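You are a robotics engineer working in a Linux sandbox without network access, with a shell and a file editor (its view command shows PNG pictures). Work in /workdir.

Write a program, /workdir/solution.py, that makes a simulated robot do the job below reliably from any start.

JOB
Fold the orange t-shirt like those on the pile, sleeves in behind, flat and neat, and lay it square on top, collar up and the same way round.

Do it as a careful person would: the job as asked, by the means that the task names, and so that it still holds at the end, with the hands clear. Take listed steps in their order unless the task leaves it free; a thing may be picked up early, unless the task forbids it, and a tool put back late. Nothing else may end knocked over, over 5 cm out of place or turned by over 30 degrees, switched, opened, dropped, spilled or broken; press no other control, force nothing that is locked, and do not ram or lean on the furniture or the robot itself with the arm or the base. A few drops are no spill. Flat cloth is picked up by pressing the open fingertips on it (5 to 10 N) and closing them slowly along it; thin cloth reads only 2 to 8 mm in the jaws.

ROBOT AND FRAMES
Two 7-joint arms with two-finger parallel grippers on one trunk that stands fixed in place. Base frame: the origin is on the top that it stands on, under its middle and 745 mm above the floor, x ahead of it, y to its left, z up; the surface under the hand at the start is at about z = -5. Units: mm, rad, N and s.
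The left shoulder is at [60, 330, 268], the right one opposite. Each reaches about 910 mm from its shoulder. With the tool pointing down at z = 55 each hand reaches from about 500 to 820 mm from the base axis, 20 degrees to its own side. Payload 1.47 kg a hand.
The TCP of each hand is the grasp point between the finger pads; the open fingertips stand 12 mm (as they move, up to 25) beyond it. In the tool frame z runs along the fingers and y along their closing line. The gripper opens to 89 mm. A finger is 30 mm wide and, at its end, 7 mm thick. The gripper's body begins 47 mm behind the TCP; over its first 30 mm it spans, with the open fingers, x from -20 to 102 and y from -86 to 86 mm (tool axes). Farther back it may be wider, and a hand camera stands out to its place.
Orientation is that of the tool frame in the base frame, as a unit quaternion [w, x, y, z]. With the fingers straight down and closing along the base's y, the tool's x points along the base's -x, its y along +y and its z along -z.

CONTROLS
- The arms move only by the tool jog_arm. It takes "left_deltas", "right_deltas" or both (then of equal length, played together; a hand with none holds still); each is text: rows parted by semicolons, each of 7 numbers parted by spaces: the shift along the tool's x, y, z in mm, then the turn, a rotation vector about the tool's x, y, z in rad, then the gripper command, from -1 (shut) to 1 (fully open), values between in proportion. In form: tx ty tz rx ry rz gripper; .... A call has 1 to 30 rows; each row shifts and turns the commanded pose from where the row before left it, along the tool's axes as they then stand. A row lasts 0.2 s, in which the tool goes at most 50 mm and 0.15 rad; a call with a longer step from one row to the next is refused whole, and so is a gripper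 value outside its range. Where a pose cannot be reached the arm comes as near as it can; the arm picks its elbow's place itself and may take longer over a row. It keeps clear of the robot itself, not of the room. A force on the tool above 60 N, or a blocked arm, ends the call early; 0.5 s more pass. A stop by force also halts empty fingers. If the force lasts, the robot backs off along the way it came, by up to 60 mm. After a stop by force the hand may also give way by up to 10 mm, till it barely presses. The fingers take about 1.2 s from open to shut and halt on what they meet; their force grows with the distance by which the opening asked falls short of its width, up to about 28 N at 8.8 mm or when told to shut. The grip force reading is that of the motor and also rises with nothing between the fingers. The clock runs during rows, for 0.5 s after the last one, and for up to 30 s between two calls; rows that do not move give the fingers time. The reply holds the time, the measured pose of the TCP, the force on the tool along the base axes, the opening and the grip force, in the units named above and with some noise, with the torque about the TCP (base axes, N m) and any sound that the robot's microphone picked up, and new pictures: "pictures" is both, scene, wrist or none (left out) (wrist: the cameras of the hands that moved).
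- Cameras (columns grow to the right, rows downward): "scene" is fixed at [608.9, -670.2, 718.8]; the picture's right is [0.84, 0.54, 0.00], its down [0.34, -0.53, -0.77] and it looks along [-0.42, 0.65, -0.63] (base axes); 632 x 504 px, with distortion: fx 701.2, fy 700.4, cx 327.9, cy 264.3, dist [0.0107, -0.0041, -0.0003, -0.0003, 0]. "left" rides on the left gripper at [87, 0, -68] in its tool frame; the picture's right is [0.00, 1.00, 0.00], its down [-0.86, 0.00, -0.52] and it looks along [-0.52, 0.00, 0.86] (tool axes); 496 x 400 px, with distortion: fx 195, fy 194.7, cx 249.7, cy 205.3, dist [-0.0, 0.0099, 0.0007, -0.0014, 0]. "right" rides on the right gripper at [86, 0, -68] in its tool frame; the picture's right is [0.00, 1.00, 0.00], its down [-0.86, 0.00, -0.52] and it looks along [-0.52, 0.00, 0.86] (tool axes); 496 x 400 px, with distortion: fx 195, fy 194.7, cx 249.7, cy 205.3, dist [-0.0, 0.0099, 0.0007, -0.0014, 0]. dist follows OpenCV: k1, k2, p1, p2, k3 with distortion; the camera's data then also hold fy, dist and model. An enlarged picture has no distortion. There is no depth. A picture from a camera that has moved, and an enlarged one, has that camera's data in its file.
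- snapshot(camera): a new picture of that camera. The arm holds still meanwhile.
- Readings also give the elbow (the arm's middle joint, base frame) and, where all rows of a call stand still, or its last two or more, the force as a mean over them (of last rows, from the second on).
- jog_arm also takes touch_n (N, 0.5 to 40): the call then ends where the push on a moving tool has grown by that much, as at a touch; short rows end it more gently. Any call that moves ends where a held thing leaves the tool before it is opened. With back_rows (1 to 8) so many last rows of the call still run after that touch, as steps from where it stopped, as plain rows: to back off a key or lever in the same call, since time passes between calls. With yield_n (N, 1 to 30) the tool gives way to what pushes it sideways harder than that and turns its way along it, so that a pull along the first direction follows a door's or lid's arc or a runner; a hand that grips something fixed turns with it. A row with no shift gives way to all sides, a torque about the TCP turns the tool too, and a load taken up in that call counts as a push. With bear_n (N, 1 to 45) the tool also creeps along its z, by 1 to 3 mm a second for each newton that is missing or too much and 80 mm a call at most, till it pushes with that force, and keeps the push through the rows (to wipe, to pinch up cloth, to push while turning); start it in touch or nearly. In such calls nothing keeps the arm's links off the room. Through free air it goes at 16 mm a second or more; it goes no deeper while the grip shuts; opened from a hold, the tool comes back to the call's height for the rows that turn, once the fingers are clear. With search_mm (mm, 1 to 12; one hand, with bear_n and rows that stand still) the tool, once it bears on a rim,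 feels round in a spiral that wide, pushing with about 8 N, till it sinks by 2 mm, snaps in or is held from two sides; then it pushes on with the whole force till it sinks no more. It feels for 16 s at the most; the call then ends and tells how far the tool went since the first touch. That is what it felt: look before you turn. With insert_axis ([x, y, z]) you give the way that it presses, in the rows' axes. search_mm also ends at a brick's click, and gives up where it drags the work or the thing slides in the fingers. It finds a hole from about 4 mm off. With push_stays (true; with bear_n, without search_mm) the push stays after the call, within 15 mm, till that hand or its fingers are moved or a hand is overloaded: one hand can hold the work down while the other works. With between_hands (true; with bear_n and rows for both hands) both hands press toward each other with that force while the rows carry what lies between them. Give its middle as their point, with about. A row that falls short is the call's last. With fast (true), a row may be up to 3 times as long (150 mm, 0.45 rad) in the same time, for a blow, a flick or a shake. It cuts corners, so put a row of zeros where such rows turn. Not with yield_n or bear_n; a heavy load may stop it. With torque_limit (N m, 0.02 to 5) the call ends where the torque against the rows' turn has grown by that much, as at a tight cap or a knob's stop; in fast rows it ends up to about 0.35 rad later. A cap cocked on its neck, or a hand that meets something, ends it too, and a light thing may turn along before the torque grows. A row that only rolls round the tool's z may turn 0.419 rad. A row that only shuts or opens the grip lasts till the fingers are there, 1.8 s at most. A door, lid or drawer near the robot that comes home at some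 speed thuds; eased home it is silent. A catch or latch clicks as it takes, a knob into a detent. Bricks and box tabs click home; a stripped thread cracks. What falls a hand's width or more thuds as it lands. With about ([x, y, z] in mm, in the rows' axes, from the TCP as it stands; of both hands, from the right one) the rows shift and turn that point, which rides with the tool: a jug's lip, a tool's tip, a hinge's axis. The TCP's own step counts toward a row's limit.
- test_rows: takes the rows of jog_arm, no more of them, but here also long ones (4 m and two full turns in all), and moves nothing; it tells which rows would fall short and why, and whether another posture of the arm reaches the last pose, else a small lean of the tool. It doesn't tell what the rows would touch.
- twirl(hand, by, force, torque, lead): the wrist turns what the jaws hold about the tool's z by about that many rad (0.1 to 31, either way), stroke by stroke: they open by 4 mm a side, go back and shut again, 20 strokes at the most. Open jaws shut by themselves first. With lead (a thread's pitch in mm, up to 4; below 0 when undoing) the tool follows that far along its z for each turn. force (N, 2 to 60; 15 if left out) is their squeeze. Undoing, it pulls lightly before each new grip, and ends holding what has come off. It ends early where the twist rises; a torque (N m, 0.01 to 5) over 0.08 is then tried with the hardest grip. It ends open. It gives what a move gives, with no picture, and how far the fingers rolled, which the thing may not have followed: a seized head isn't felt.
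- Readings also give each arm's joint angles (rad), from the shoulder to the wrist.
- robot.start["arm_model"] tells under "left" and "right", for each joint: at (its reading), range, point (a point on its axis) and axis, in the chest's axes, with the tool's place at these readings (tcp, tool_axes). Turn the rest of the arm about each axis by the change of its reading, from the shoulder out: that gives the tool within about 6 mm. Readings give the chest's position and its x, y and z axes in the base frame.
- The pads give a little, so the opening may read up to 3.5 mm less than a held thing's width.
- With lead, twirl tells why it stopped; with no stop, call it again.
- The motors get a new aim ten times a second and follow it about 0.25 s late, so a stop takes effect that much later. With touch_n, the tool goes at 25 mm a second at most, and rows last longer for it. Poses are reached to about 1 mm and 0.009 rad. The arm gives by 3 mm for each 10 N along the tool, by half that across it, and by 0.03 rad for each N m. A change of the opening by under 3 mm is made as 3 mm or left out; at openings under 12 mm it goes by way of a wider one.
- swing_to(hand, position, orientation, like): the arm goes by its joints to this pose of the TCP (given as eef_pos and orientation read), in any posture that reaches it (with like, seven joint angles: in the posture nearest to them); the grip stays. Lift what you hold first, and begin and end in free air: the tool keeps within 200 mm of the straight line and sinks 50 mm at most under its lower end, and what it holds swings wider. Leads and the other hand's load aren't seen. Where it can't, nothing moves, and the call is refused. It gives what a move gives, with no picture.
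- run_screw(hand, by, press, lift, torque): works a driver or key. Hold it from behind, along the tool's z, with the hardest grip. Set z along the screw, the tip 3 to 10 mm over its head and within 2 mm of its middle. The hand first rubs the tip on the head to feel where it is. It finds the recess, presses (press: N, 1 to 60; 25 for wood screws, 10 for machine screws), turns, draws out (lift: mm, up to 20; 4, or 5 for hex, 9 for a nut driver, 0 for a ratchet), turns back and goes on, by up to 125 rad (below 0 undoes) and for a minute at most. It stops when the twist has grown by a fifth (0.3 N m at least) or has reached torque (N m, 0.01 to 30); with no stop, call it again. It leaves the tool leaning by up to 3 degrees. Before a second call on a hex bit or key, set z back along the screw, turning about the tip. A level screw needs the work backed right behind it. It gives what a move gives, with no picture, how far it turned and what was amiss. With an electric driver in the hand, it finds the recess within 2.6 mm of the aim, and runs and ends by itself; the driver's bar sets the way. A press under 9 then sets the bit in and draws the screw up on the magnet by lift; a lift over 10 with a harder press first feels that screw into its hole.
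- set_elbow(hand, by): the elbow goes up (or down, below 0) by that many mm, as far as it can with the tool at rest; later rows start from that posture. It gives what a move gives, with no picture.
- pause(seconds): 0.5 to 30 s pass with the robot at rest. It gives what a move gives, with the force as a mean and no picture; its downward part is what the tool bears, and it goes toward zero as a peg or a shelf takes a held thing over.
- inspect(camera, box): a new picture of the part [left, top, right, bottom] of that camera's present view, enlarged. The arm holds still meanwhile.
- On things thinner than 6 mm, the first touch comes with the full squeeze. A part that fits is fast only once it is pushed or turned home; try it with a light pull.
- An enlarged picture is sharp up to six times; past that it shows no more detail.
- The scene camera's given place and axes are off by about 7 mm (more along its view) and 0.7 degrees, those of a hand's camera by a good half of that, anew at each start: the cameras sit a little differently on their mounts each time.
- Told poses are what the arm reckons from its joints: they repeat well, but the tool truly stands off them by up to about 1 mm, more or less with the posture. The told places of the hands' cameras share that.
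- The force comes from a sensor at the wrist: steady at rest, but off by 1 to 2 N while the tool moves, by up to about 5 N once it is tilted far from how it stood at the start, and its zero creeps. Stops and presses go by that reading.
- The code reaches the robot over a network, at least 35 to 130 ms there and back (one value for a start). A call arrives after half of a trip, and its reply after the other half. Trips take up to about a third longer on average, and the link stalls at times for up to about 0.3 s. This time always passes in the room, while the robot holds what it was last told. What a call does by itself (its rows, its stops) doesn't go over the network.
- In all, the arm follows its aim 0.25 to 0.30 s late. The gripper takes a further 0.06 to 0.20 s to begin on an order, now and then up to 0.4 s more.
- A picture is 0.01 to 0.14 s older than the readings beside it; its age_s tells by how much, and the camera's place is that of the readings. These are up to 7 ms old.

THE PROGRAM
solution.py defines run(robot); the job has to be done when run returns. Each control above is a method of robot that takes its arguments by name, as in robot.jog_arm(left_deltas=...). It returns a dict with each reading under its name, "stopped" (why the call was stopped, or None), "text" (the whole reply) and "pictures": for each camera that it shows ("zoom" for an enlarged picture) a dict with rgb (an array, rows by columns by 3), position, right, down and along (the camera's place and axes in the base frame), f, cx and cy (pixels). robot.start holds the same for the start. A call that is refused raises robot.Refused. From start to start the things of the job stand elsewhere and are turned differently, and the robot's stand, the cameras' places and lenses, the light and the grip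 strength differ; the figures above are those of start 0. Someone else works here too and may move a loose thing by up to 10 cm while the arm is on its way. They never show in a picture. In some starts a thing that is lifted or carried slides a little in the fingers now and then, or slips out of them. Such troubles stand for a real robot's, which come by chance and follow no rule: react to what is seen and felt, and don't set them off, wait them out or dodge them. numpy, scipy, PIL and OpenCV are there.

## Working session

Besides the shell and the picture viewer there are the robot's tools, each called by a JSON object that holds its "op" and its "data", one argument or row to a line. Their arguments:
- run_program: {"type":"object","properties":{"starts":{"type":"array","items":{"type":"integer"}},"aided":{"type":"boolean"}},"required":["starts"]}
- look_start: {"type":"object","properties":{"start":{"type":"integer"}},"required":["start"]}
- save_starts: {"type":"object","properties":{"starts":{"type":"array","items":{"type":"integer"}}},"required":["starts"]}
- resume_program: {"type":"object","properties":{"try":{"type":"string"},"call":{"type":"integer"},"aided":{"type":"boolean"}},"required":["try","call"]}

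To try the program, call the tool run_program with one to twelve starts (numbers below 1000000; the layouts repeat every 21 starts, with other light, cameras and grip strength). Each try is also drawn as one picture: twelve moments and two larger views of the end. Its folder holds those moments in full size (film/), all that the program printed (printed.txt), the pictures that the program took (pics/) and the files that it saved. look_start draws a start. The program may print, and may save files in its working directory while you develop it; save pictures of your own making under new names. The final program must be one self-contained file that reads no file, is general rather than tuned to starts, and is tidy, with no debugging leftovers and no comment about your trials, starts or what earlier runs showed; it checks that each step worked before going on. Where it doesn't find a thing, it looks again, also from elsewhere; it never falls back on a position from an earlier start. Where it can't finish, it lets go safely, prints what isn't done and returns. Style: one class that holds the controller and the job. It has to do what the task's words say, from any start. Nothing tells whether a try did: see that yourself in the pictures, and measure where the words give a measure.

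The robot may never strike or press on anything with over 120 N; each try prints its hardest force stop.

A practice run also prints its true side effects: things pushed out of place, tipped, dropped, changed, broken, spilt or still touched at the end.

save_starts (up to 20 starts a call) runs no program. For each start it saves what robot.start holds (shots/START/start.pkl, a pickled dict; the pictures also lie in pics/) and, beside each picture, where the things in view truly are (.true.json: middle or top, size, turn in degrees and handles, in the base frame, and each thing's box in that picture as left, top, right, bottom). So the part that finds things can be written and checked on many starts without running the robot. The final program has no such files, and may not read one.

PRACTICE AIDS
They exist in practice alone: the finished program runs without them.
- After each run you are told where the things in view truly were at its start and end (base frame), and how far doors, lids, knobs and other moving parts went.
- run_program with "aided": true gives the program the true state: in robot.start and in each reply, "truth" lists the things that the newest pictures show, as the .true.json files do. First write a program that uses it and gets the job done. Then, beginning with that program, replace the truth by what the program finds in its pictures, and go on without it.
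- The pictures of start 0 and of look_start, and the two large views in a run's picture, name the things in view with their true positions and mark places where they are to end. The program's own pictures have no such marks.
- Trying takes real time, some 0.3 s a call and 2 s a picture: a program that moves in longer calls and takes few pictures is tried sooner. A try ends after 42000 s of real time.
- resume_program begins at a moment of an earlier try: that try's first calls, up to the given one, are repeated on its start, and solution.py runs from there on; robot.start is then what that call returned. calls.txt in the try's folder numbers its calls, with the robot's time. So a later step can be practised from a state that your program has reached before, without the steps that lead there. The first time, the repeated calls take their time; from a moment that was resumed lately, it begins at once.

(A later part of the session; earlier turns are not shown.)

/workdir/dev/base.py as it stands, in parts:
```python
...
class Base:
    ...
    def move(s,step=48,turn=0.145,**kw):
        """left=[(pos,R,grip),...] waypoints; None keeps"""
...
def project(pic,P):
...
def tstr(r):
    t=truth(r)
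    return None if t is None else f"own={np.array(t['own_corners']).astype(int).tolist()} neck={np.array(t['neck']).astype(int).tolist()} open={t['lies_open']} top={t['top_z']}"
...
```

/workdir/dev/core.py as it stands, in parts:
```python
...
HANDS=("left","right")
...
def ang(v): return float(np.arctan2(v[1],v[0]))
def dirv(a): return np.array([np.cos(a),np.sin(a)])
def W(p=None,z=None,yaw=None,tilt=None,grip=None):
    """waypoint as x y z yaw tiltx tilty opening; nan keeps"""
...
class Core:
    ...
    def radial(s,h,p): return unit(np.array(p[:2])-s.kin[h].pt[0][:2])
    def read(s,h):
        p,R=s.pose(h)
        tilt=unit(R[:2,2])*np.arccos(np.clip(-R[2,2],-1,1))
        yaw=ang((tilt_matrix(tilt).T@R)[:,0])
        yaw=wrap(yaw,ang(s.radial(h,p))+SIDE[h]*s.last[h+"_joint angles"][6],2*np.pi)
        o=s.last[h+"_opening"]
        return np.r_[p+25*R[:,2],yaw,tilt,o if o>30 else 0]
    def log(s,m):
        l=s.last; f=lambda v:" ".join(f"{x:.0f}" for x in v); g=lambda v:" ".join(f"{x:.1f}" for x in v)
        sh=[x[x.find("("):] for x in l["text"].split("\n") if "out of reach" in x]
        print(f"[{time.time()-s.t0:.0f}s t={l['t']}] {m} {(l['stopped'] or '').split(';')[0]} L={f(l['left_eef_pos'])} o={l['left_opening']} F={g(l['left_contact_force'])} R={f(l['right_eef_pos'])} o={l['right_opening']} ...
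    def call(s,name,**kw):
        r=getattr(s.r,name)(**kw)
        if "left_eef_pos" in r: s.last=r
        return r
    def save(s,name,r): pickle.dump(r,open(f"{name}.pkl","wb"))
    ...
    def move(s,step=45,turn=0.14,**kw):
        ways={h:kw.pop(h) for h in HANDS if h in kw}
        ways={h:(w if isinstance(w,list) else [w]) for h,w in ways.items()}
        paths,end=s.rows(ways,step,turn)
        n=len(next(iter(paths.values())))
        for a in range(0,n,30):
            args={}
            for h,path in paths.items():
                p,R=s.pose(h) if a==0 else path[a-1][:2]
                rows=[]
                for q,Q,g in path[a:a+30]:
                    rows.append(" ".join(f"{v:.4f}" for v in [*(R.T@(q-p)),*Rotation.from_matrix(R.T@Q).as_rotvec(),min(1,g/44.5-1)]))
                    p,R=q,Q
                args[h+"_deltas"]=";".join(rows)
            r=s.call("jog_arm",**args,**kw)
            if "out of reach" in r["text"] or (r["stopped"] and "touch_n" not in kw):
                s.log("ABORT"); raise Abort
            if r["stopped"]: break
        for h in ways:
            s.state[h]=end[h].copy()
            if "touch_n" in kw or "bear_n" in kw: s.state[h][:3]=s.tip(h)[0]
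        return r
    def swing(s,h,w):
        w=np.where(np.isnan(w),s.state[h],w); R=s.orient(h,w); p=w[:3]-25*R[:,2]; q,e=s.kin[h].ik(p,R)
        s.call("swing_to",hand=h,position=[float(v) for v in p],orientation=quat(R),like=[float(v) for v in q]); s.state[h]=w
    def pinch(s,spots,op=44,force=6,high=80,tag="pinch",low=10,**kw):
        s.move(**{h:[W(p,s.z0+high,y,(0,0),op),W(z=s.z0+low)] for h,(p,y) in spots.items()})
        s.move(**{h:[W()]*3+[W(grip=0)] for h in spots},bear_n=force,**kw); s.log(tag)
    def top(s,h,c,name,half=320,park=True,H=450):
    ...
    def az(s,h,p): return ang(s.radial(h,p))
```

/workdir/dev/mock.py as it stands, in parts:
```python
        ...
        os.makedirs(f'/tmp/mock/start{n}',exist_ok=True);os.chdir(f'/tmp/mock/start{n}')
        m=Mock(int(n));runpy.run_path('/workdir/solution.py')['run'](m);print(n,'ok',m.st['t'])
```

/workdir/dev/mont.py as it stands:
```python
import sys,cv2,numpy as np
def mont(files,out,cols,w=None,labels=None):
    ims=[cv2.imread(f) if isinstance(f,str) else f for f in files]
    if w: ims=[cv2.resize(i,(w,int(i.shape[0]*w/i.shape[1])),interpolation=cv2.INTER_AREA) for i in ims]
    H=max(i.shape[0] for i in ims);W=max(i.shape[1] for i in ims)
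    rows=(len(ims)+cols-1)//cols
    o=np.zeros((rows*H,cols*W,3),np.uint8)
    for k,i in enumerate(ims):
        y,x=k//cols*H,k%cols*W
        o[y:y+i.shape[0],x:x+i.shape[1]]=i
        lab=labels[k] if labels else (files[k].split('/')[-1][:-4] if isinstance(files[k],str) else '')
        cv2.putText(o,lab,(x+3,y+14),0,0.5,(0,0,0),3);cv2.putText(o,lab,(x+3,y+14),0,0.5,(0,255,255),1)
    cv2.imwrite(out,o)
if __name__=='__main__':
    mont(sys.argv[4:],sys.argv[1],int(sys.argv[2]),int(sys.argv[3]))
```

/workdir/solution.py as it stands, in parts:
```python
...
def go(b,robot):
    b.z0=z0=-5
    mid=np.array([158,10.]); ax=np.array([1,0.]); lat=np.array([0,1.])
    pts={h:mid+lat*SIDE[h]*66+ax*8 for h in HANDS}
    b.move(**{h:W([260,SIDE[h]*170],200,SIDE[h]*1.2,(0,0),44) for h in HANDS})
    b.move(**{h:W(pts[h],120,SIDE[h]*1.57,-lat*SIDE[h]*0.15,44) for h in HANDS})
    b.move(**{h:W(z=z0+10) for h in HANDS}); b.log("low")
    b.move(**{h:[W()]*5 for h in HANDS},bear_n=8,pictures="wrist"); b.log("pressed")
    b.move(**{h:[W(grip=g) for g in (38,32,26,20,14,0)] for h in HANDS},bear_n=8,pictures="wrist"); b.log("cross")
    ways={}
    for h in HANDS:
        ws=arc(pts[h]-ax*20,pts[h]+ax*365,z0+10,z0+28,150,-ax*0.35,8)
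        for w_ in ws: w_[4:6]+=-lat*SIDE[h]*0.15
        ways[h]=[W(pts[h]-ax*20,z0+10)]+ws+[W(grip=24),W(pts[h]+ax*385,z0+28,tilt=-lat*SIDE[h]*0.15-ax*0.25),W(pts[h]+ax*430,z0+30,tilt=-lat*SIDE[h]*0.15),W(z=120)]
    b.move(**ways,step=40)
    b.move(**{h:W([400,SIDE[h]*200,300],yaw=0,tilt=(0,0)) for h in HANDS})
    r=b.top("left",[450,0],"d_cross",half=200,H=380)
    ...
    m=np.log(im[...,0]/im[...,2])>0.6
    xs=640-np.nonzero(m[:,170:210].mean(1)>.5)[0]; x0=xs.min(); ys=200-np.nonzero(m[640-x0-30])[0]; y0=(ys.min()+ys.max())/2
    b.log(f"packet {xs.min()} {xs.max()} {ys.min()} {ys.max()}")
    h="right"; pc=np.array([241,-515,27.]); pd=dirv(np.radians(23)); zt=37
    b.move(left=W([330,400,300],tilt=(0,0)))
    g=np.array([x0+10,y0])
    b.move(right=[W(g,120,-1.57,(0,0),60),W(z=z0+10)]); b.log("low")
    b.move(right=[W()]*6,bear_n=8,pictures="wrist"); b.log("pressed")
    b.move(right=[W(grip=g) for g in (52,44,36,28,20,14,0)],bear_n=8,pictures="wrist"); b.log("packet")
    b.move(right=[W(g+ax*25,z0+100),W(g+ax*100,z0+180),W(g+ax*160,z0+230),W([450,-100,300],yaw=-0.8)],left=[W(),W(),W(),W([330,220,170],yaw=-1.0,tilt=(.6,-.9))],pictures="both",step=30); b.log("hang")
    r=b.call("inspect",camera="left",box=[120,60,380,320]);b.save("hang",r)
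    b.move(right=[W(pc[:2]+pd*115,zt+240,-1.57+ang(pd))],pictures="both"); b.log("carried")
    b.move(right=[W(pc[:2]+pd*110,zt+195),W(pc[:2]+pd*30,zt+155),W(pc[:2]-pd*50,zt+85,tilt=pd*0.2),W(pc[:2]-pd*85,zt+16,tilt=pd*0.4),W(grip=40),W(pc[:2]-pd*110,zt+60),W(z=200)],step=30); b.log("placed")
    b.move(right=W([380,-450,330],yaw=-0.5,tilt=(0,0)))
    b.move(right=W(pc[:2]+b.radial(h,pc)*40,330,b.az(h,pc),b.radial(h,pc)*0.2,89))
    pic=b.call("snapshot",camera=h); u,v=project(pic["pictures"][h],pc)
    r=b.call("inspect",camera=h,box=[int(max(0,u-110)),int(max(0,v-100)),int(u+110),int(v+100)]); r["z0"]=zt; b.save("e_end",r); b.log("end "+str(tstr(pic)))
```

View /tmp/a.png

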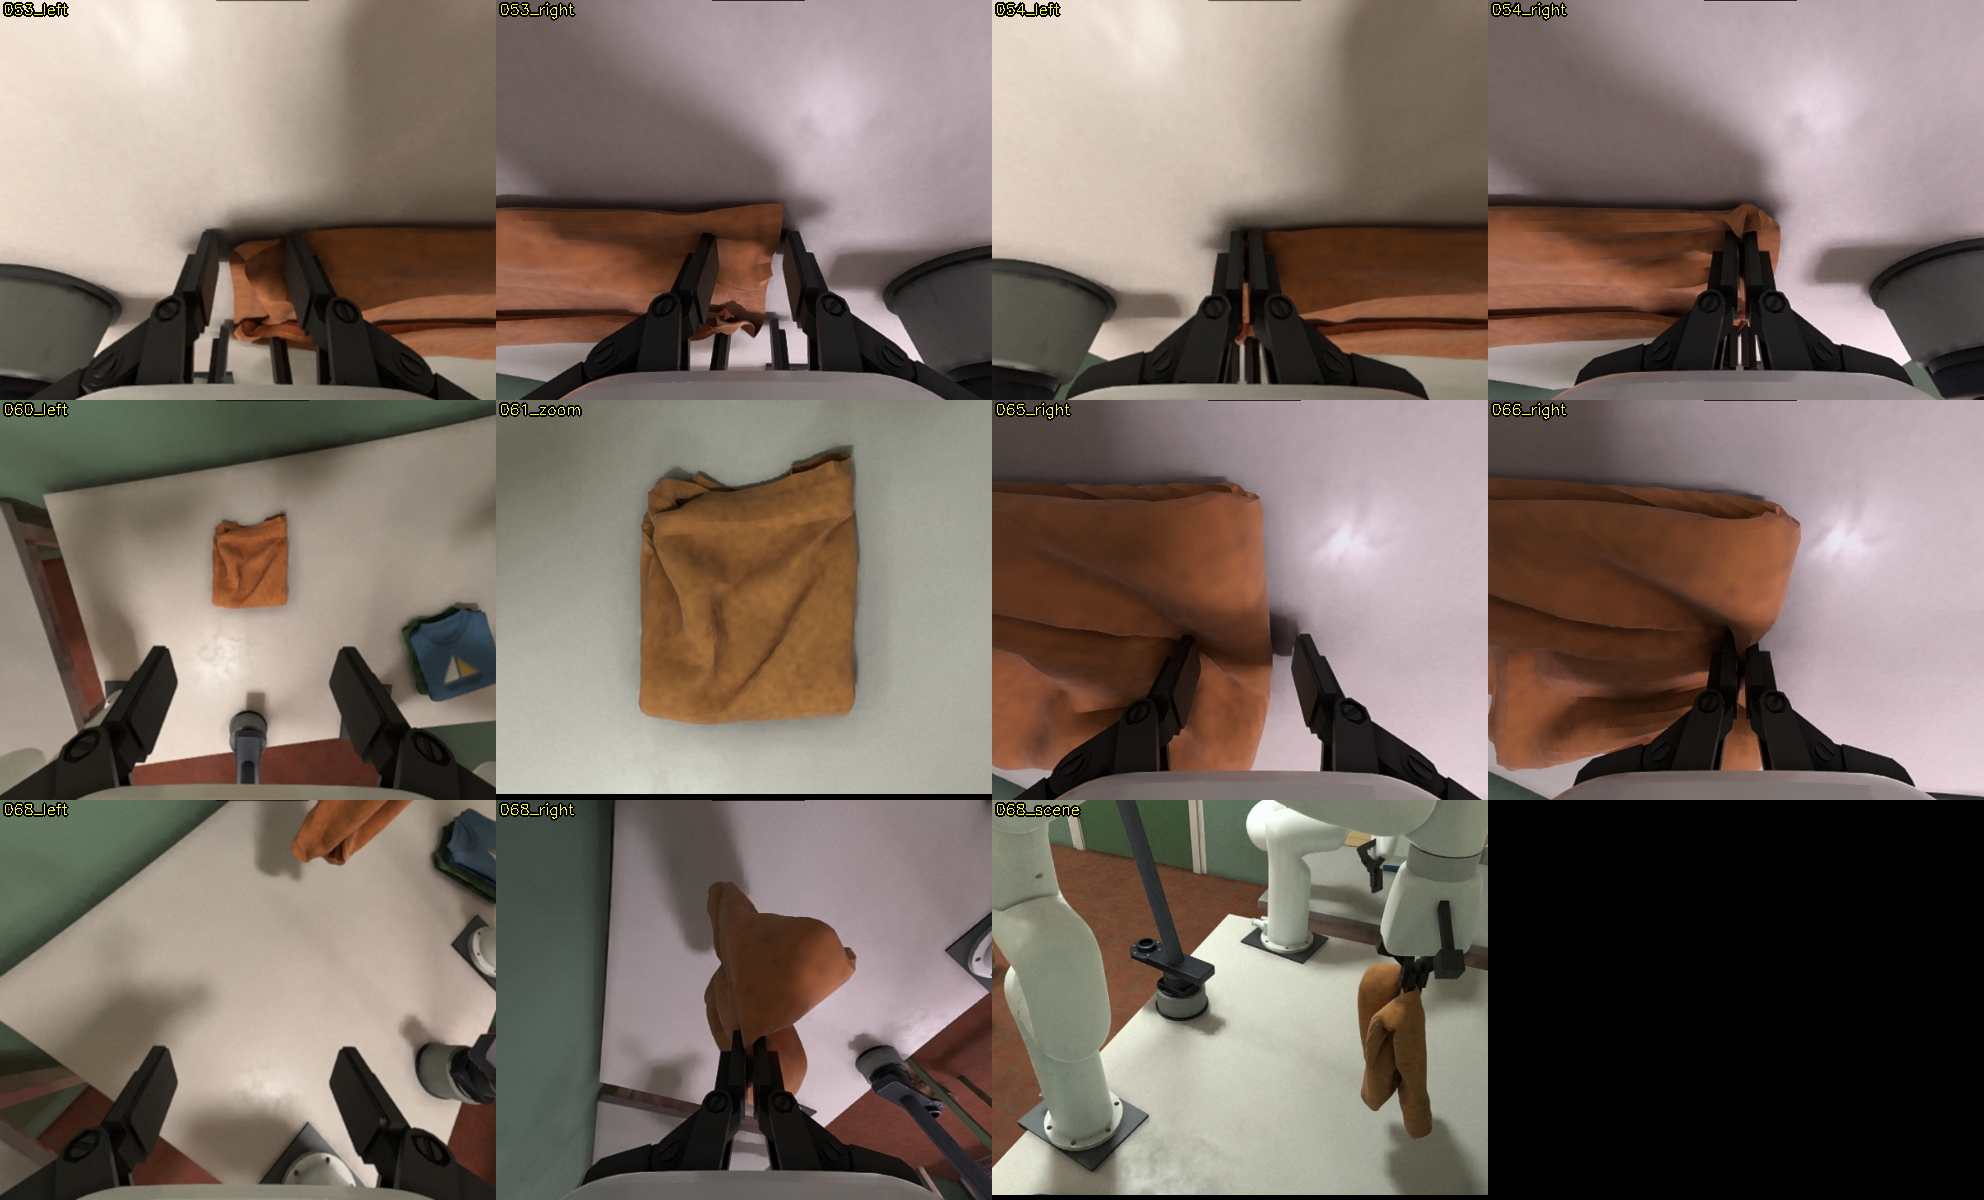

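```bash
cd /workdir; python3 - <<'E'
s=open('solution.py').read()
s=s.replace('W([330,220,170],yaw=-1.0,tilt=(.6,-.9))','W([380,110,170],yaw=-1.1,tilt=(.6,-1.0))')
s=s.replace('[W(grip=g) for g in (38,32,26,20,14,0)]','[W(grip=0)]').replace('[W(grip=g) for g in (52,44,36,28,20,14,0)]','[W(grip=0)]')
s=s.replace('mid=np.array([158,10.])','mid=np.array([160,3.])')
s=s.replace('b.move(right=[W(pc[:2]+pd*110,zt+195),W(pc[:2]+pd*30,zt+155),W(pc[:2]-pd*50,zt+85,tilt=pd*0.2),W(pc[:2]-pd*85,zt+16,tilt=pd*0.4),W(grip=40)','b.move(right=[W(pc[:2]+pd*110,zt+175),W(pc[:2]+pd*30,zt+135)],step=30,pictures="both");b.move(right=[W(pc[:2]-pd*45,zt+75,tilt=pd*0.2),W(pc[:2]-pd*80,zt+16,tilt=pd*0.4)],step=30,pictures="both");b.move(right=[W(grip=40)')
open('solution.py','w').write(s)
E
```

```text
(no output)
```

{"op": "resume_program", "data": {
  "try": "011_start0",
  "call": 33,
  "aided": true
}}

```text
start 0: the program ran to its end; ended at 124 s after 15 calls; force stops 0; side effects: wh tee is still touched; picture: runs/014_start0/film.png
truly, at the start (base frame, mm): orange t-shirt middle [255.0, -180.0, 21.0], its own corners (two of the hem, then the upper outer ends) [[271.0, -169.0, -3.0], [204.0, -164.0, -3.0], [162.0, -161.0, 1.0], [353.0, -169.0, -4.0]], the middle of its top edge [161.0, -114.0, -3.0], 24% lying open; folded blue t-shirt middle [241.0, -515.0, 27.0], turned -67.0 degrees; folded green t-shirt middle [249.0, -501.0, 5.0], turned -70.0 degrees
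truly, at the end (base frame, mm): orange t-shirt middle [470.0, -81.0, 194.0], its own corners (two of the hem, then the upper outer ends) [[512.0, -104.0, 76.0], [461.0, -32.0, 69.0], [474.0, -89.0, 202.0], [482.0, -65.0, 224.0]], the middle of its top edge [475.0, -85.0, 81.0], 10% lying open
```

```bash
cd /workdir; d=runs/014_start0; cat $d/log.txt;  python3 dev/mont.py /tmp/a.png 4 496 $(ls $d/pics/*.png | tail -n +6)
```

```text
[7s t=95.5] low  L=169 72 30 o=43.2 F=0.1 -0.3 -0.3 R=168 -65 30 o=44.6 F=0.4 -0.3 0.2 
[23s t=97.1] pressed  L=170 70 22 o=43.9 F=1.4 1.1 6.6 R=170 -64 24 o=44.9 F=1.8 -1.4 7.2 
[40s t=98.5] cross  L=170 67 24 o=3.6 F=2.3 1.1 12.3 R=171 -62 26 o=9.9 F=1.6 -1.3 12.3 
[119s t=109.6] d_cross own=[[569, -35, 15], [543, 27, 8], [439, -13, 8], [417, 4, 15]] neck=[546, 0, -3] open=0.26 top=52.0  L=381 -1 403 o=88.8 F=0.3 -0.4 -0.3 R=330 -400 324 o=88.8 F=0.8 0.3 -0.6 
[119s t=109.6] packet 354 551 -100 89  L=381 -1 403 o=88.8 F=0.3 -0.4 -0.3 R=330 -400 324 o=88.8 F=0.8 0.3 -0.6 
[127s t=115.9] low  L=331 400 323 o=88.8 F=0.1 -0.2 -0.3 R=364 -6 30 o=60.1 F=-0.5 0.2 1.7 
[149s t=117.7] pressed  L=331 400 323 o=88.8 F=0.1 -0.3 -0.2 R=365 -5 25 o=60.4 F=0.8 0.2 5.6 
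[171s t=119.0] packet  L=331 400 323 o=88.8 F=0.1 -0.3 -0.2 R=366 -4 27 o=4.3 F=1.4 0.3 8.0 
[241s t=123.6] ABORT  L=357 209 224 o=88.8 F=0.4 -0.2 -0.2 R=470 -76 300 o=4.0 F=0.3 0.1 -0.3 ["(row 20: the arm would meet the robot's body; short by 8.0 mm and 0.035 rad)"]
```

View /tmp/a.png

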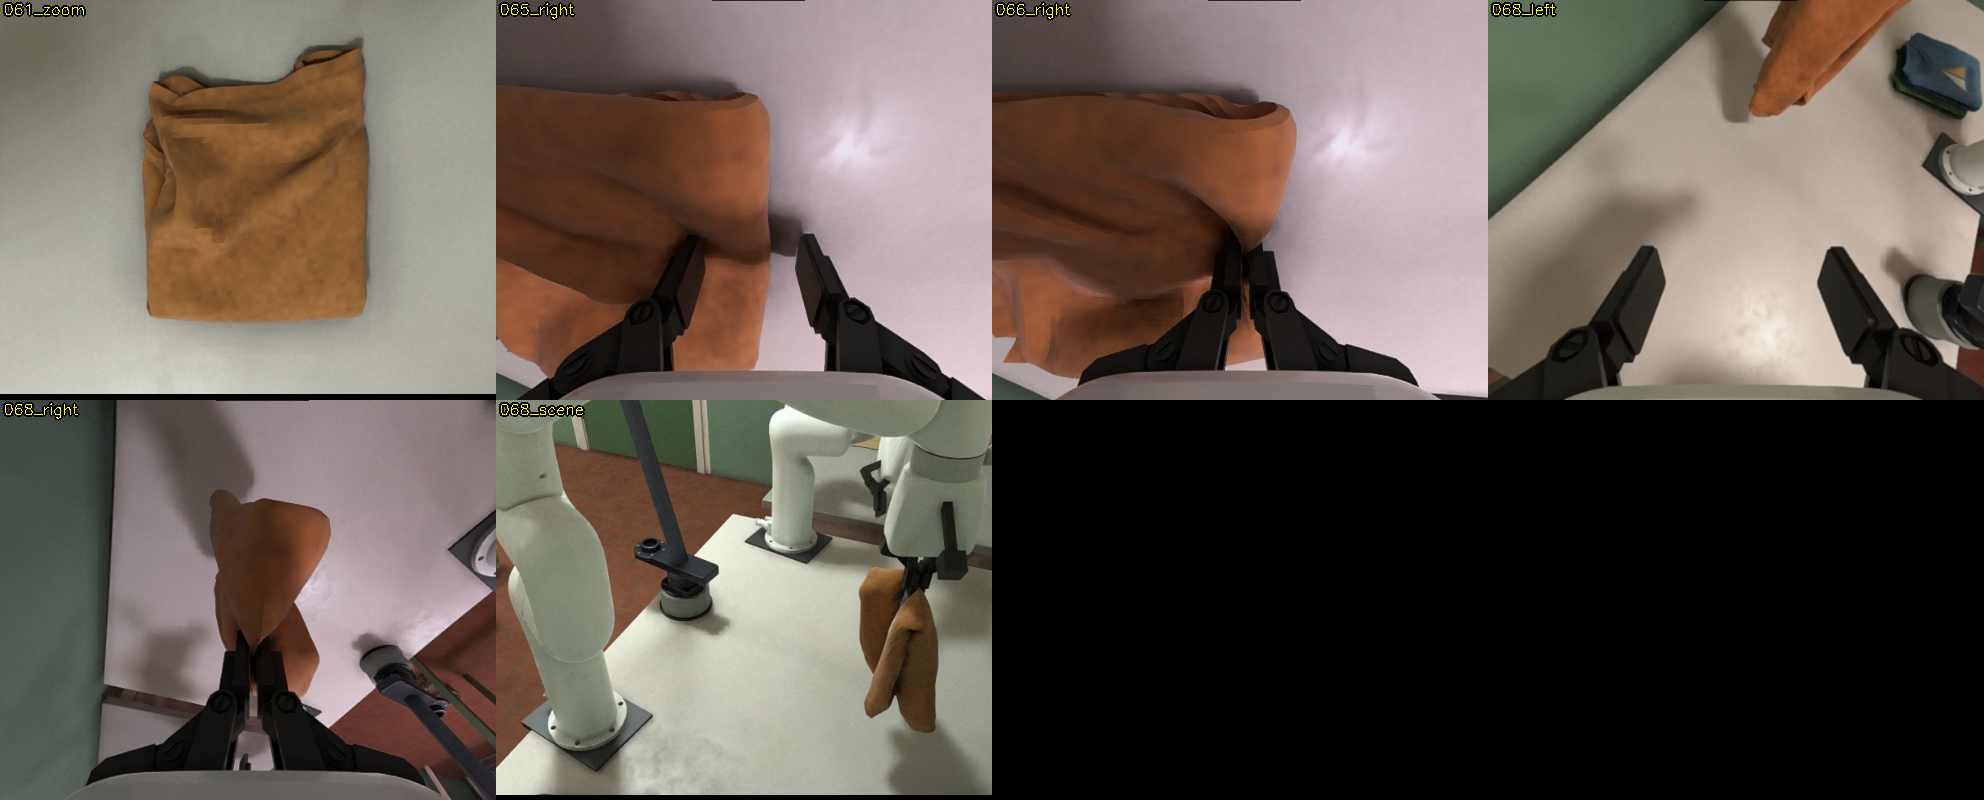

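```bash
cd /workdir; cat > solution.py <<'E'
import sys,os
sys.path.insert(0,'/workdir/dev')
from core import *
def run(robot):
    try: go(Core(robot),robot)
    except Abort: pass
def go(b,robot):
    b.z0=z0=-5
    ax=np.array([1,0.]); lat=np.array([0,1.]); x0,y0=354,-5
    h="right"; pc=np.array([241,-515,27.]); pd=dirv(np.radians(23)); zt=37
    g=np.array([x0+10,y0])
    b.move(right=[W(g,120,-1.57,(0,0),60),W(z=z0+8)]); b.log("low")
    b.move(right=[W()]*5+[W(grip=0)],bear_n=8); b.log("packet")
    b.move(right=[W(g+ax*25,z0+100),W(g+ax*100,z0+180),W(g+ax*160,z0+230),W([450,-100,300],yaw=-0.4)],pictures="scene",step=30); b.log("hang")
    b.move(right=[W(pc[:2]+pd*115,zt+240,-1.57+ang(pd))]); b.log("carried")
    b.move(right=[W(pc[:2]+pd*110,zt+185),W(pc[:2]+pd*30,zt+140)],step=30,pictures="both")
    b.move(right=[W(pc[:2]-pd*45,zt+75,tilt=pd*0.2),W(pc[:2]-pd*80,zt+16,tilt=pd*0.4)],step=30,pictures="both")
    b.move(right=[W(grip=40),W(pc[:2]-pd*110,zt+60),W(z=200)],step=30); b.log("placed")
    b.move(right=W([380,-450,330],yaw=-0.5,tilt=(0,0)))
    b.move(right=W(pc[:2]+b.radial(h,pc)*40,330,b.az(h,pc),b.radial(h,pc)*0.2,89))
    pic=b.call("snapshot",camera=h); u,v=project(pic["pictures"][h],pc)
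    r=b.call("inspect",camera=h,box=[int(max(0,u-110)),int(max(0,v-100)),int(u+110),int(v+100)]); r["z0"]=zt; b.save("e_end",r); b.log("end "+str(tstr(pic)))
E
```

```text
(no output)
```

{"op": "resume_program", "data": {
  "try": "014_start0",
  "call": 44,
  "aided": true
}}

```text
start 0: the program ran to its end; ended at 130 s after 6 calls; force stops 0; side effects: wh tee is still touched; picture: runs/015_start0/film.png
truly, at the start (base frame, mm): orange t-shirt middle [255.0, -180.0, 21.0], its own corners (two of the hem, then the upper outer ends) [[271.0, -169.0, -3.0], [204.0, -164.0, -3.0], [162.0, -161.0, 1.0], [353.0, -169.0, -4.0]], the middle of its top edge [161.0, -114.0, -3.0], 24% lying open; folded blue t-shirt middle [241.0, -515.0, 27.0], turned -67.0 degrees; folded green t-shirt middle [249.0, -501.0, 5.0], turned -70.0 degrees
truly, at the end (base frame, mm): orange t-shirt middle [265.0, -511.0, 61.0], its own corners (two of the hem, then the upper outer ends) [[379.0, -505.0, 12.0], [327.0, -396.0, -2.0], [286.0, -512.0, 65.0], [247.0, -514.0, 71.0]], the middle of its top edge [330.0, -464.0, 45.0], 24% lying open; folded blue t-shirt middle [241.0, -515.0, 27.0], turned -67.0 degrees; folded green t-shirt middle [249.0, -501.0, 5.0], turned -70.0 degrees
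```

```bash
cd /workdir; d=runs/015_start0; cat $d/log.txt;  python3 dev/mont.py /tmp/a.png 4 496 $(ls $d/pics/*.png)
```

```text
[6s t=115.9] low  L=331 400 323 o=88.8 F=0.1 -0.2 -0.3 R=364 -5 29 o=60.1 F=-0.3 0.2 2.0 
[50s t=119.2] packet  L=331 400 323 o=88.8 F=0.0 -0.2 -0.2 R=366 -4 27 o=4.0 F=-0.2 0.4 8.0 
[98s t=123.8] hang  L=331 400 323 o=88.8 F=0.0 -0.4 -0.3 R=449 -100 321 o=3.6 F=-0.1 0.2 -0.5 
[121s t=126.3] carried  L=331 400 323 o=88.8 F=0.1 -0.3 -0.2 R=348 -471 302 o=3.6 F=0.2 0.2 -0.7 
[162s t=130.1] ABORT  L=331 400 323 o=88.8 F=0.1 -0.4 -0.4 R=184 -540 117 o=3.6 F=0.9 0.6 -0.1 ['(row 6: joint 1, 2 at its end (1 is at the shoulder); short by 25.0 mm and 0.07 rad)']
```

View /tmp/a.png

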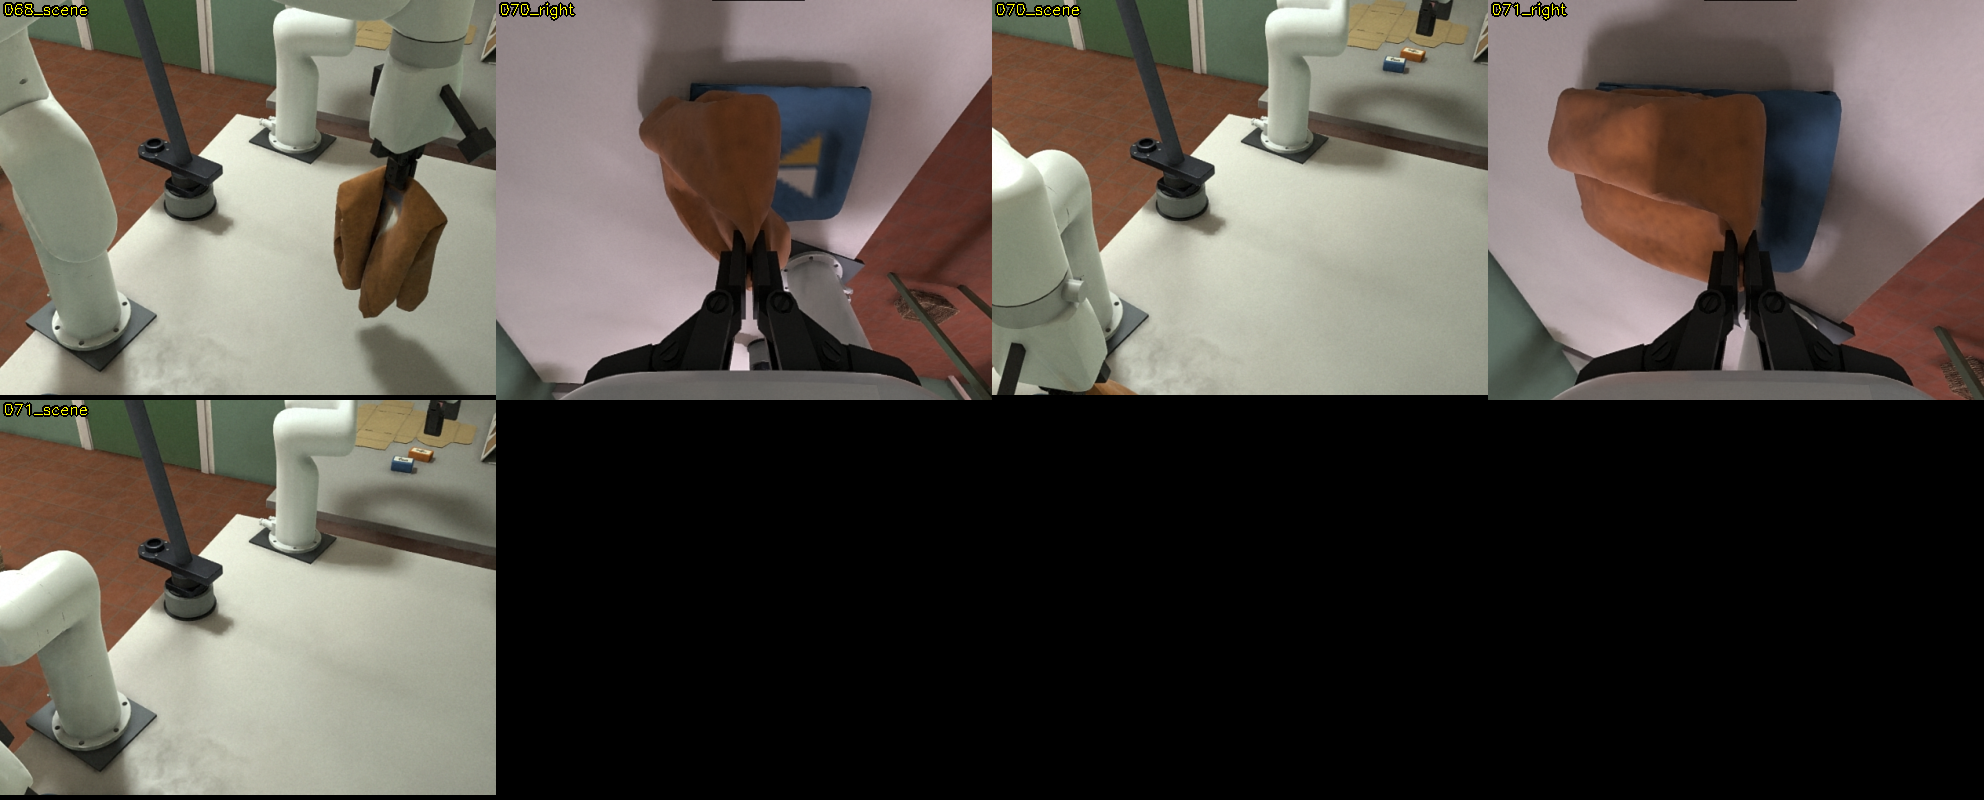

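```bash
cd /workdir; python3 - <<'E'
s=open('dev/core.py').read()
s=s.replace('''s.log("ABORT"); raise Abort''','''s.log("ABORT "+str([r[h+"_joint angles"] for h in HANDS])); raise Abort''')
open('dev/core.py','w').write(s)
E
cat > solution.py <<'E'
import sys,os
sys.path.insert(0,'/workdir/dev')
from core import *
def run(robot):
    try: go(Core(robot),robot)
    except Abort: pass
def go(b,robot):
    b.z0=z0=-5
    h="right"; J=lambda m:b.log(m+str(b.last["right_joint angles"]))
    J("start")
    c=np.array([354,-100.]); d=dirv(0.75)
    g=c+d*20
    b.move(right=[W(g,120,0.75-1.57,(0,0),60),W(z=z0+12)]); J("low")
    b.move(right=[W()]*5+[W(grip=0)],bear_n=8,pictures="wrist"); J("packet")
    b.move(right=[W(g+d*25,z0+100),W(g+d*100,z0+200),W(g+d*180,z0+290),W([480,-50,330])],pictures="both",step=30); J("hang")
    e=np.array([540,60.])
    b.move(right=[W(e,z0+255),W(e-d*90,z0+200)],step=30,pictures="both")
    b.move(right=[W(e-d*200,z0+100,tilt=d*0.2),W(e-d*260,z0+20,tilt=d*0.4)],step=30,pictures="both"); J("laid")
    b.move(right=[W(grip=40),W(e-d*290,z0+60),W(z=200)],step=30); J("placed")
    b.top("left",[450,0],"e_end",half=200,H=380)
E
```

```text
(no output)
```

{"op": "resume_program", "data": {
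  "try": "014_start0",
  "call": 44,
  "aided": true
}}

```text
start 0: the program ran to its end; ended at 135 s after 9 calls; force stops 0; side effects: none; picture: runs/016_start0/film.png
truly, at the start (base frame, mm): orange t-shirt middle [255.0, -180.0, 21.0], its own corners (two of the hem, then the upper outer ends) [[271.0, -169.0, -3.0], [204.0, -164.0, -3.0], [162.0, -161.0, 1.0], [353.0, -169.0, -4.0]], the middle of its top edge [161.0, -114.0, -3.0], 24% lying open; folded blue t-shirt middle [241.0, -515.0, 27.0], turned -67.0 degrees; folded green t-shirt middle [249.0, -501.0, 5.0], turned -70.0 degrees
truly, at the end (base frame, mm): orange t-shirt middle [418.0, -27.0, 14.0], its own corners (two of the hem, then the upper outer ends) [[513.0, -52.0, 1.0], [532.0, 53.0, -3.0], [417.0, 43.0, -4.0], [377.0, -26.0, 21.0]], the middle of its top edge [466.0, -35.0, -2.0], 31% lying open; folded blue t-shirt middle [241.0, -515.0, 27.0], turned -67.0 degrees; folded green t-shirt middle [249.0, -501.0, 5.0], turned -70.0 degrees
```

```bash
cd /workdir; d=runs/016_start0; cat $d/log.txt;  python3 dev/mont.py /tmp/a.png 5 400 $(ls $d/pics/*.png)
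```

```text
[0s t=112.3] start[-2.122, 1.096, 2.449, 2.295, -0.616, 1.784, 0.513]  L=330 401 322 o=88.8 F=-0.3 -0.3 -0.4 R=330 -399 325 o=88.8 F=0.5 0.0 -0.1 
[5s t=115.3] low[-1.777, -0.188, 2.477, 2.525, 0.255, 0.482, 1.295]  L=331 400 323 o=88.8 F=0.1 -0.2 -0.3 R=368 -87 32 o=59.7 F=-0.3 0.4 0.8 
[41s t=118.6] packet[-1.778, -0.208, 2.484, 2.527, 0.3, 0.449, 1.274]  L=331 400 323 o=88.8 F=0.1 -0.3 -0.2 R=372 -84 28 o=6.3 F=0.6 1.7 8.7 
[83s t=122.9] hang[-1.78, -0.155, 2.295, 1.564, 0.112, 1.487, 1.328]  L=331 400 323 o=88.8 F=0.1 -0.4 -0.2 R=479 -48 349 o=5.9 F=0.4 -0.1 -0.5 
[135s t=128.6] laid[-0.768, -0.396, 1.658, 2.765, 1.812, 0.309, 0.037]  L=331 400 323 o=88.8 F=0.0 -0.5 -0.2 R=343 -124 37 o=5.9 F=1.0 1.1 0.6 
[148s t=131.2] placed[-1.173, 0.759, 2.283, 2.457, 2.274, -0.993, -0.752]  L=331 400 323 o=88.8 F=0.1 -0.4 -0.2 R=322 -145 224 o=39.9 F=0.9 1.0 0.2 
[151s t=134.6] e_end own=[[513, -52, 1], [532, 53, -3], [417, 43, -4], [377, -26, 21]] neck=[466, -35, -2] open=0.31 top=45.0  L=382 0 401 o=88.8 F=0.1 -0.5 -0.2 R=330 -399 325 o=88.8 F=0.2 0.1 0.2 
```

View /tmp/a.png

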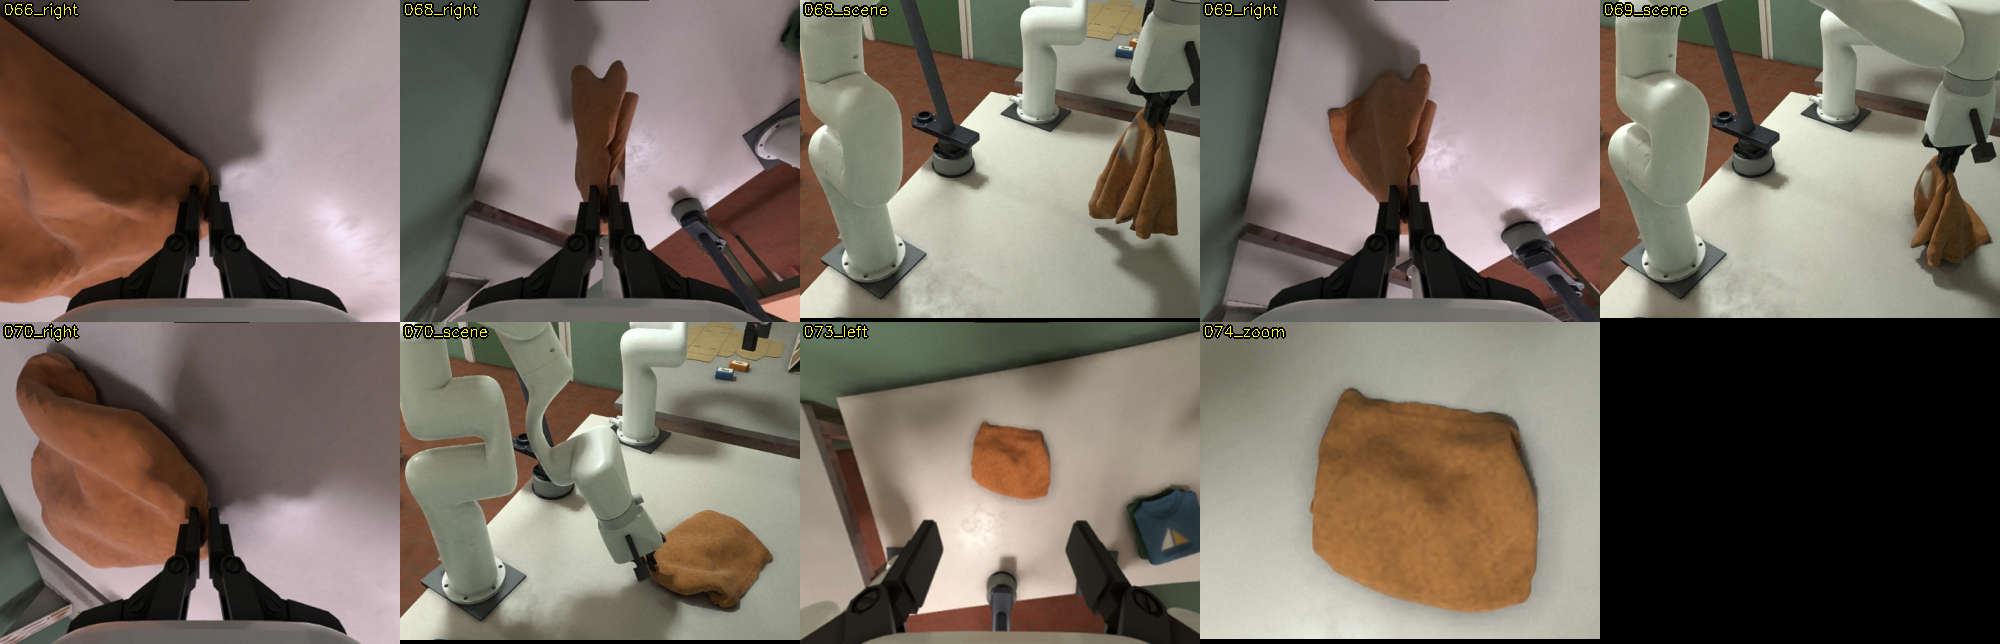

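```bash
cd /workdir; cat > solution.py <<'E'
import sys,os
sys.path.insert(0,'/workdir/dev')
from core import *
def run(robot):
    try: go(Core(robot),robot)
    except Abort: pass
def go(b,robot):
    b.z0=z0=-5
    J=lambda m:b.log(m+str(b.last["right_joint angles"]))
    ax=np.array([1,0.]); lat=np.array([0,1.]); x0,y0=354,-5
    h="right"; pc=np.array([241,-515,27.]); pd=dirv(np.radians(23)); zt=37
    g=np.array([x0+16,y0])
    b.swing(h,W(g,200,1.57,(0,0),80)); J("swung")
    b.move(right=[W(z=z0+6)]); J("low")
    b.move(right=[W()]*5+[W(grip=0)],bear_n=8); J("packet")
    b.move(right=[W(g+ax*25,z0+100),W(g+ax*100,z0+180),W(g+ax*160,z0+230),W([450,-100,300],yaw=-0.4)],pictures="scene",step=30); J("hang")
    b.move(right=[W(pc[:2]+pd*100,zt+240,-1.57+ang(pd))]); J("carried")
    b.move(right=[W(pc[:2]+pd*100,zt+200),W(pc[:2]+pd*70,zt+165),W(pc[:2]+pd*20,zt+125)],step=30,pictures="wrist")
    b.move(right=[W(pc[:2]-pd*35,zt+70,tilt=pd*0.2),W(pc[:2]-pd*70,zt+16,tilt=pd*0.4)],step=30,pictures="wrist"); J("down")
    b.move(right=[W(grip=50),W(pc[:2]-pd*90,zt+60),W(z=200)],step=30); J("placed")
    b.move(right=W([380,-450,330],yaw=-0.5,tilt=(0,0)))
    b.move(right=W(pc[:2]+b.radial(h,pc)*40,330,b.az(h,pc),b.radial(h,pc)*0.2,89))
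    pic=b.call("snapshot",camera=h); u,v=project(pic["pictures"][h],pc)
    r=b.call("inspect",camera=h,box=[int(max(0,u-110)),int(max(0,v-100)),int(u+110),int(v+100)]); r["z0"]=zt; b.save("e_end",r); b.log("end "+str(tstr(pic)))
E
```

```text
(no output)
```

{"op": "resume_program", "data": {
  "try": "014_start0",
  "call": 44,
  "aided": true
}}

```text
start 0: the program ran to its end; ended at 141 s after 12 calls; force stops 0; side effects: none; picture: runs/017_start0/film.png
truly, at the start (base frame, mm): orange t-shirt middle [255.0, -180.0, 21.0], its own corners (two of the hem, then the upper outer ends) [[271.0, -169.0, -3.0], [204.0, -164.0, -3.0], [162.0, -161.0, 1.0], [353.0, -169.0, -4.0]], the middle of its top edge [161.0, -114.0, -3.0], 24% lying open; folded blue t-shirt middle [241.0, -515.0, 27.0], turned -67.0 degrees; folded green t-shirt middle [249.0, -501.0, 5.0], turned -70.0 degrees
truly, at the end (base frame, mm): orange t-shirt middle [228.0, -525.0, 57.0], its own corners (two of the hem, then the upper outer ends) [[299.0, -439.0, 39.0], [341.0, -536.0, 44.0], [225.0, -513.0, 51.0], [196.0, -538.0, 44.0]], the middle of its top edge [327.0, -498.0, 45.0], 25% lying open; folded blue t-shirt middle [241.0, -515.0, 27.0], turned -67.0 degrees; folded green t-shirt middle [249.0, -501.0, 5.0], turned -70.0 degrees
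```

```bash
cd /workdir; d=runs/017_start0; cat $d/log.txt;  python3 dev/mont.py /tmp/a.png 5 400 $(ls $d/pics/*.png)
```

```text
[2s t=116.3] swung[0.597, -0.066, 0.209, 2.122, 0.012, 1.082, -0.766]  L=331 400 323 o=88.8 F=0.1 -0.2 -0.2 R=369 -5 225 o=88.8 F=0.4 0.3 0.1 
[7s t=117.9] low[0.604, 0.305, 0.195, 2.323, -0.103, 0.525, -0.686]  L=331 400 323 o=88.8 F=0.1 -0.3 -0.2 R=370 -5 27 o=79.9 F=-0.1 0.0 1.0 
[59s t=121.7] packet[0.611, 0.297, 0.192, 2.325, -0.122, 0.513, -0.674]  L=331 400 323 o=88.8 F=0.0 -0.2 -0.2 R=372 -2 31 o=8.2 F=0.8 0.9 8.7 
[154s t=127.5] hang[0.48, -0.082, 0.052, 1.868, -0.002, 1.368, 0.934]  L=331 400 323 o=88.8 F=0.0 -0.4 -0.2 R=450 -100 320 o=7.3 F=0.5 -0.2 -0.4 
[192s t=130.0] carried[0.056, -0.646, -0.414, 2.351, -0.243, 1.401, 0.932]  L=331 400 323 o=88.8 F=-0.1 -0.2 -0.3 R=333 -477 300 o=6.9 F=0.7 0.1 -0.6 
[256s t=133.8] down[-0.412, -0.949, -1.285, 2.943, -0.705, 0.862, 0.26]  L=331 400 323 o=88.8 F=0.0 -0.4 -0.3 R=168 -547 77 o=6.9 F=0.5 1.0 2.4 
[275s t=135.8] placed[-0.476, -1.196, -0.845, 2.698, -0.391, 1.368, 0.312]  L=331 400 323 o=88.8 F=0.0 -0.4 -0.2 R=149 -553 223 o=49.5 F=0.6 1.2 -0.1 
[280s t=140.8] end own=[[299, -439, 39], [341, -536, 44], [225, -513, 51], [196, -538, 44]] neck=[327, -498, 45] open=0.25 top=104.0  L=331 400 323 o=88.8 F=-0.1 -0.3 -0.4 R=267 -539 354 o=88.8 F=0.2 0.4 -0.2 
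```

View /tmp/a.png

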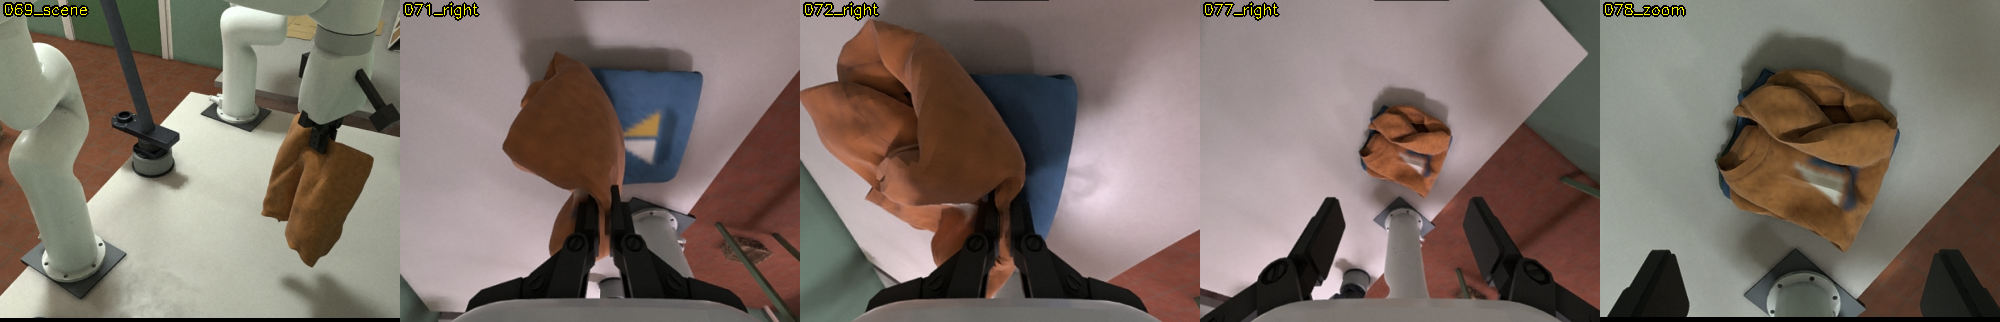

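```bash
cd /workdir; cat > solution.py <<'E'
import sys,os
sys.path.insert(0,'/workdir/dev')
from core import *
def run(robot):
    try: go(Core(robot),robot)
    except Abort: pass
def go(b,robot):
    b.z0=z0=-5
    J=lambda m:b.log(m+str(b.last["right_joint angles"]))
    ax=np.array([1,0.]); lat=np.array([0,1.]); x0,y0=354,-5
    h="right"; pc=np.array([241,-515,27.]); pd=dirv(np.radians(23)); zt=37
    g=np.array([x0+12,y0])
    b.swing(h,W(g,200,-1.57,(0,0),70)); J("swung")
    b.move(right=[W(z=z0+6)]); J("low")
    b.move(right=[W()]*5+[W(grip=0)],bear_n=8); J("packet")
    b.move(right=[W(g-ax*10,z0+20),W([350,-100],yaw=-1.1),W([400,-330],yaw=-0.9),W(pc[:2]+pd*190,yaw=-1.57+ang(pd))],pictures="both",step=35); J("drag")
    b.move(right=[W(pc[:2]+pd*140,zt+45,tilt=pd*0.3)],pictures="both",step=30)
    b.move(right=[W(pc[:2]+pd*30,zt+35)],step=30,pictures="wrist")
    b.move(right=[W(pc[:2]-pd*85,zt+16,tilt=pd*0.4)],step=30,pictures="wrist"); J("down")
    b.move(right=[W(grip=50),W(pc[:2]-pd*100,zt+60),W(z=200)],step=30); J("placed")
    b.move(right=W([380,-450,330],yaw=-0.5,tilt=(0,0)))
    b.move(right=W(pc[:2]+b.radial(h,pc)*40,330,b.az(h,pc),b.radial(h,pc)*0.2,89))
    pic=b.call("snapshot",camera=h); u,v=project(pic["pictures"][h],pc)
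    r=b.call("inspect",camera=h,box=[int(max(0,u-110)),int(max(0,v-100)),int(u+110),int(v+100)]); r["z0"]=zt; b.save("e_end",r); b.log("end "+str(tstr(pic)))
E
```

```text
(no output)
```

{"op": "resume_program", "data": {
  "try": "014_start0",
  "call": 44,
  "aided": true
}}

```text
start 0: the program ran to its end; ended at 140 s after 12 calls; force stops 0; side effects: none; picture: runs/018_start0/film.png
truly, at the start (base frame, mm): orange t-shirt middle [255.0, -180.0, 21.0], its own corners (two of the hem, then the upper outer ends) [[271.0, -169.0, -3.0], [204.0, -164.0, -3.0], [162.0, -161.0, 1.0], [353.0, -169.0, -4.0]], the middle of its top edge [161.0, -114.0, -3.0], 24% lying open; folded blue t-shirt middle [241.0, -515.0, 27.0], turned -67.0 degrees; folded green t-shirt middle [249.0, -501.0, 5.0], turned -70.0 degrees
truly, at the end (base frame, mm): orange t-shirt middle [224.0, -521.0, 52.0], its own corners (two of the hem, then the upper outer ends) [[356.0, -513.0, 47.0], [309.0, -459.0, 42.0], [223.0, -534.0, 49.0], [195.0, -526.0, 53.0]], the middle of its top edge [325.0, -484.0, 39.0], 25% lying open; folded blue t-shirt middle [241.0, -515.0, 27.0], turned -67.0 degrees; folded green t-shirt middle [249.0, -501.0, 5.0], turned -70.0 degrees
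```

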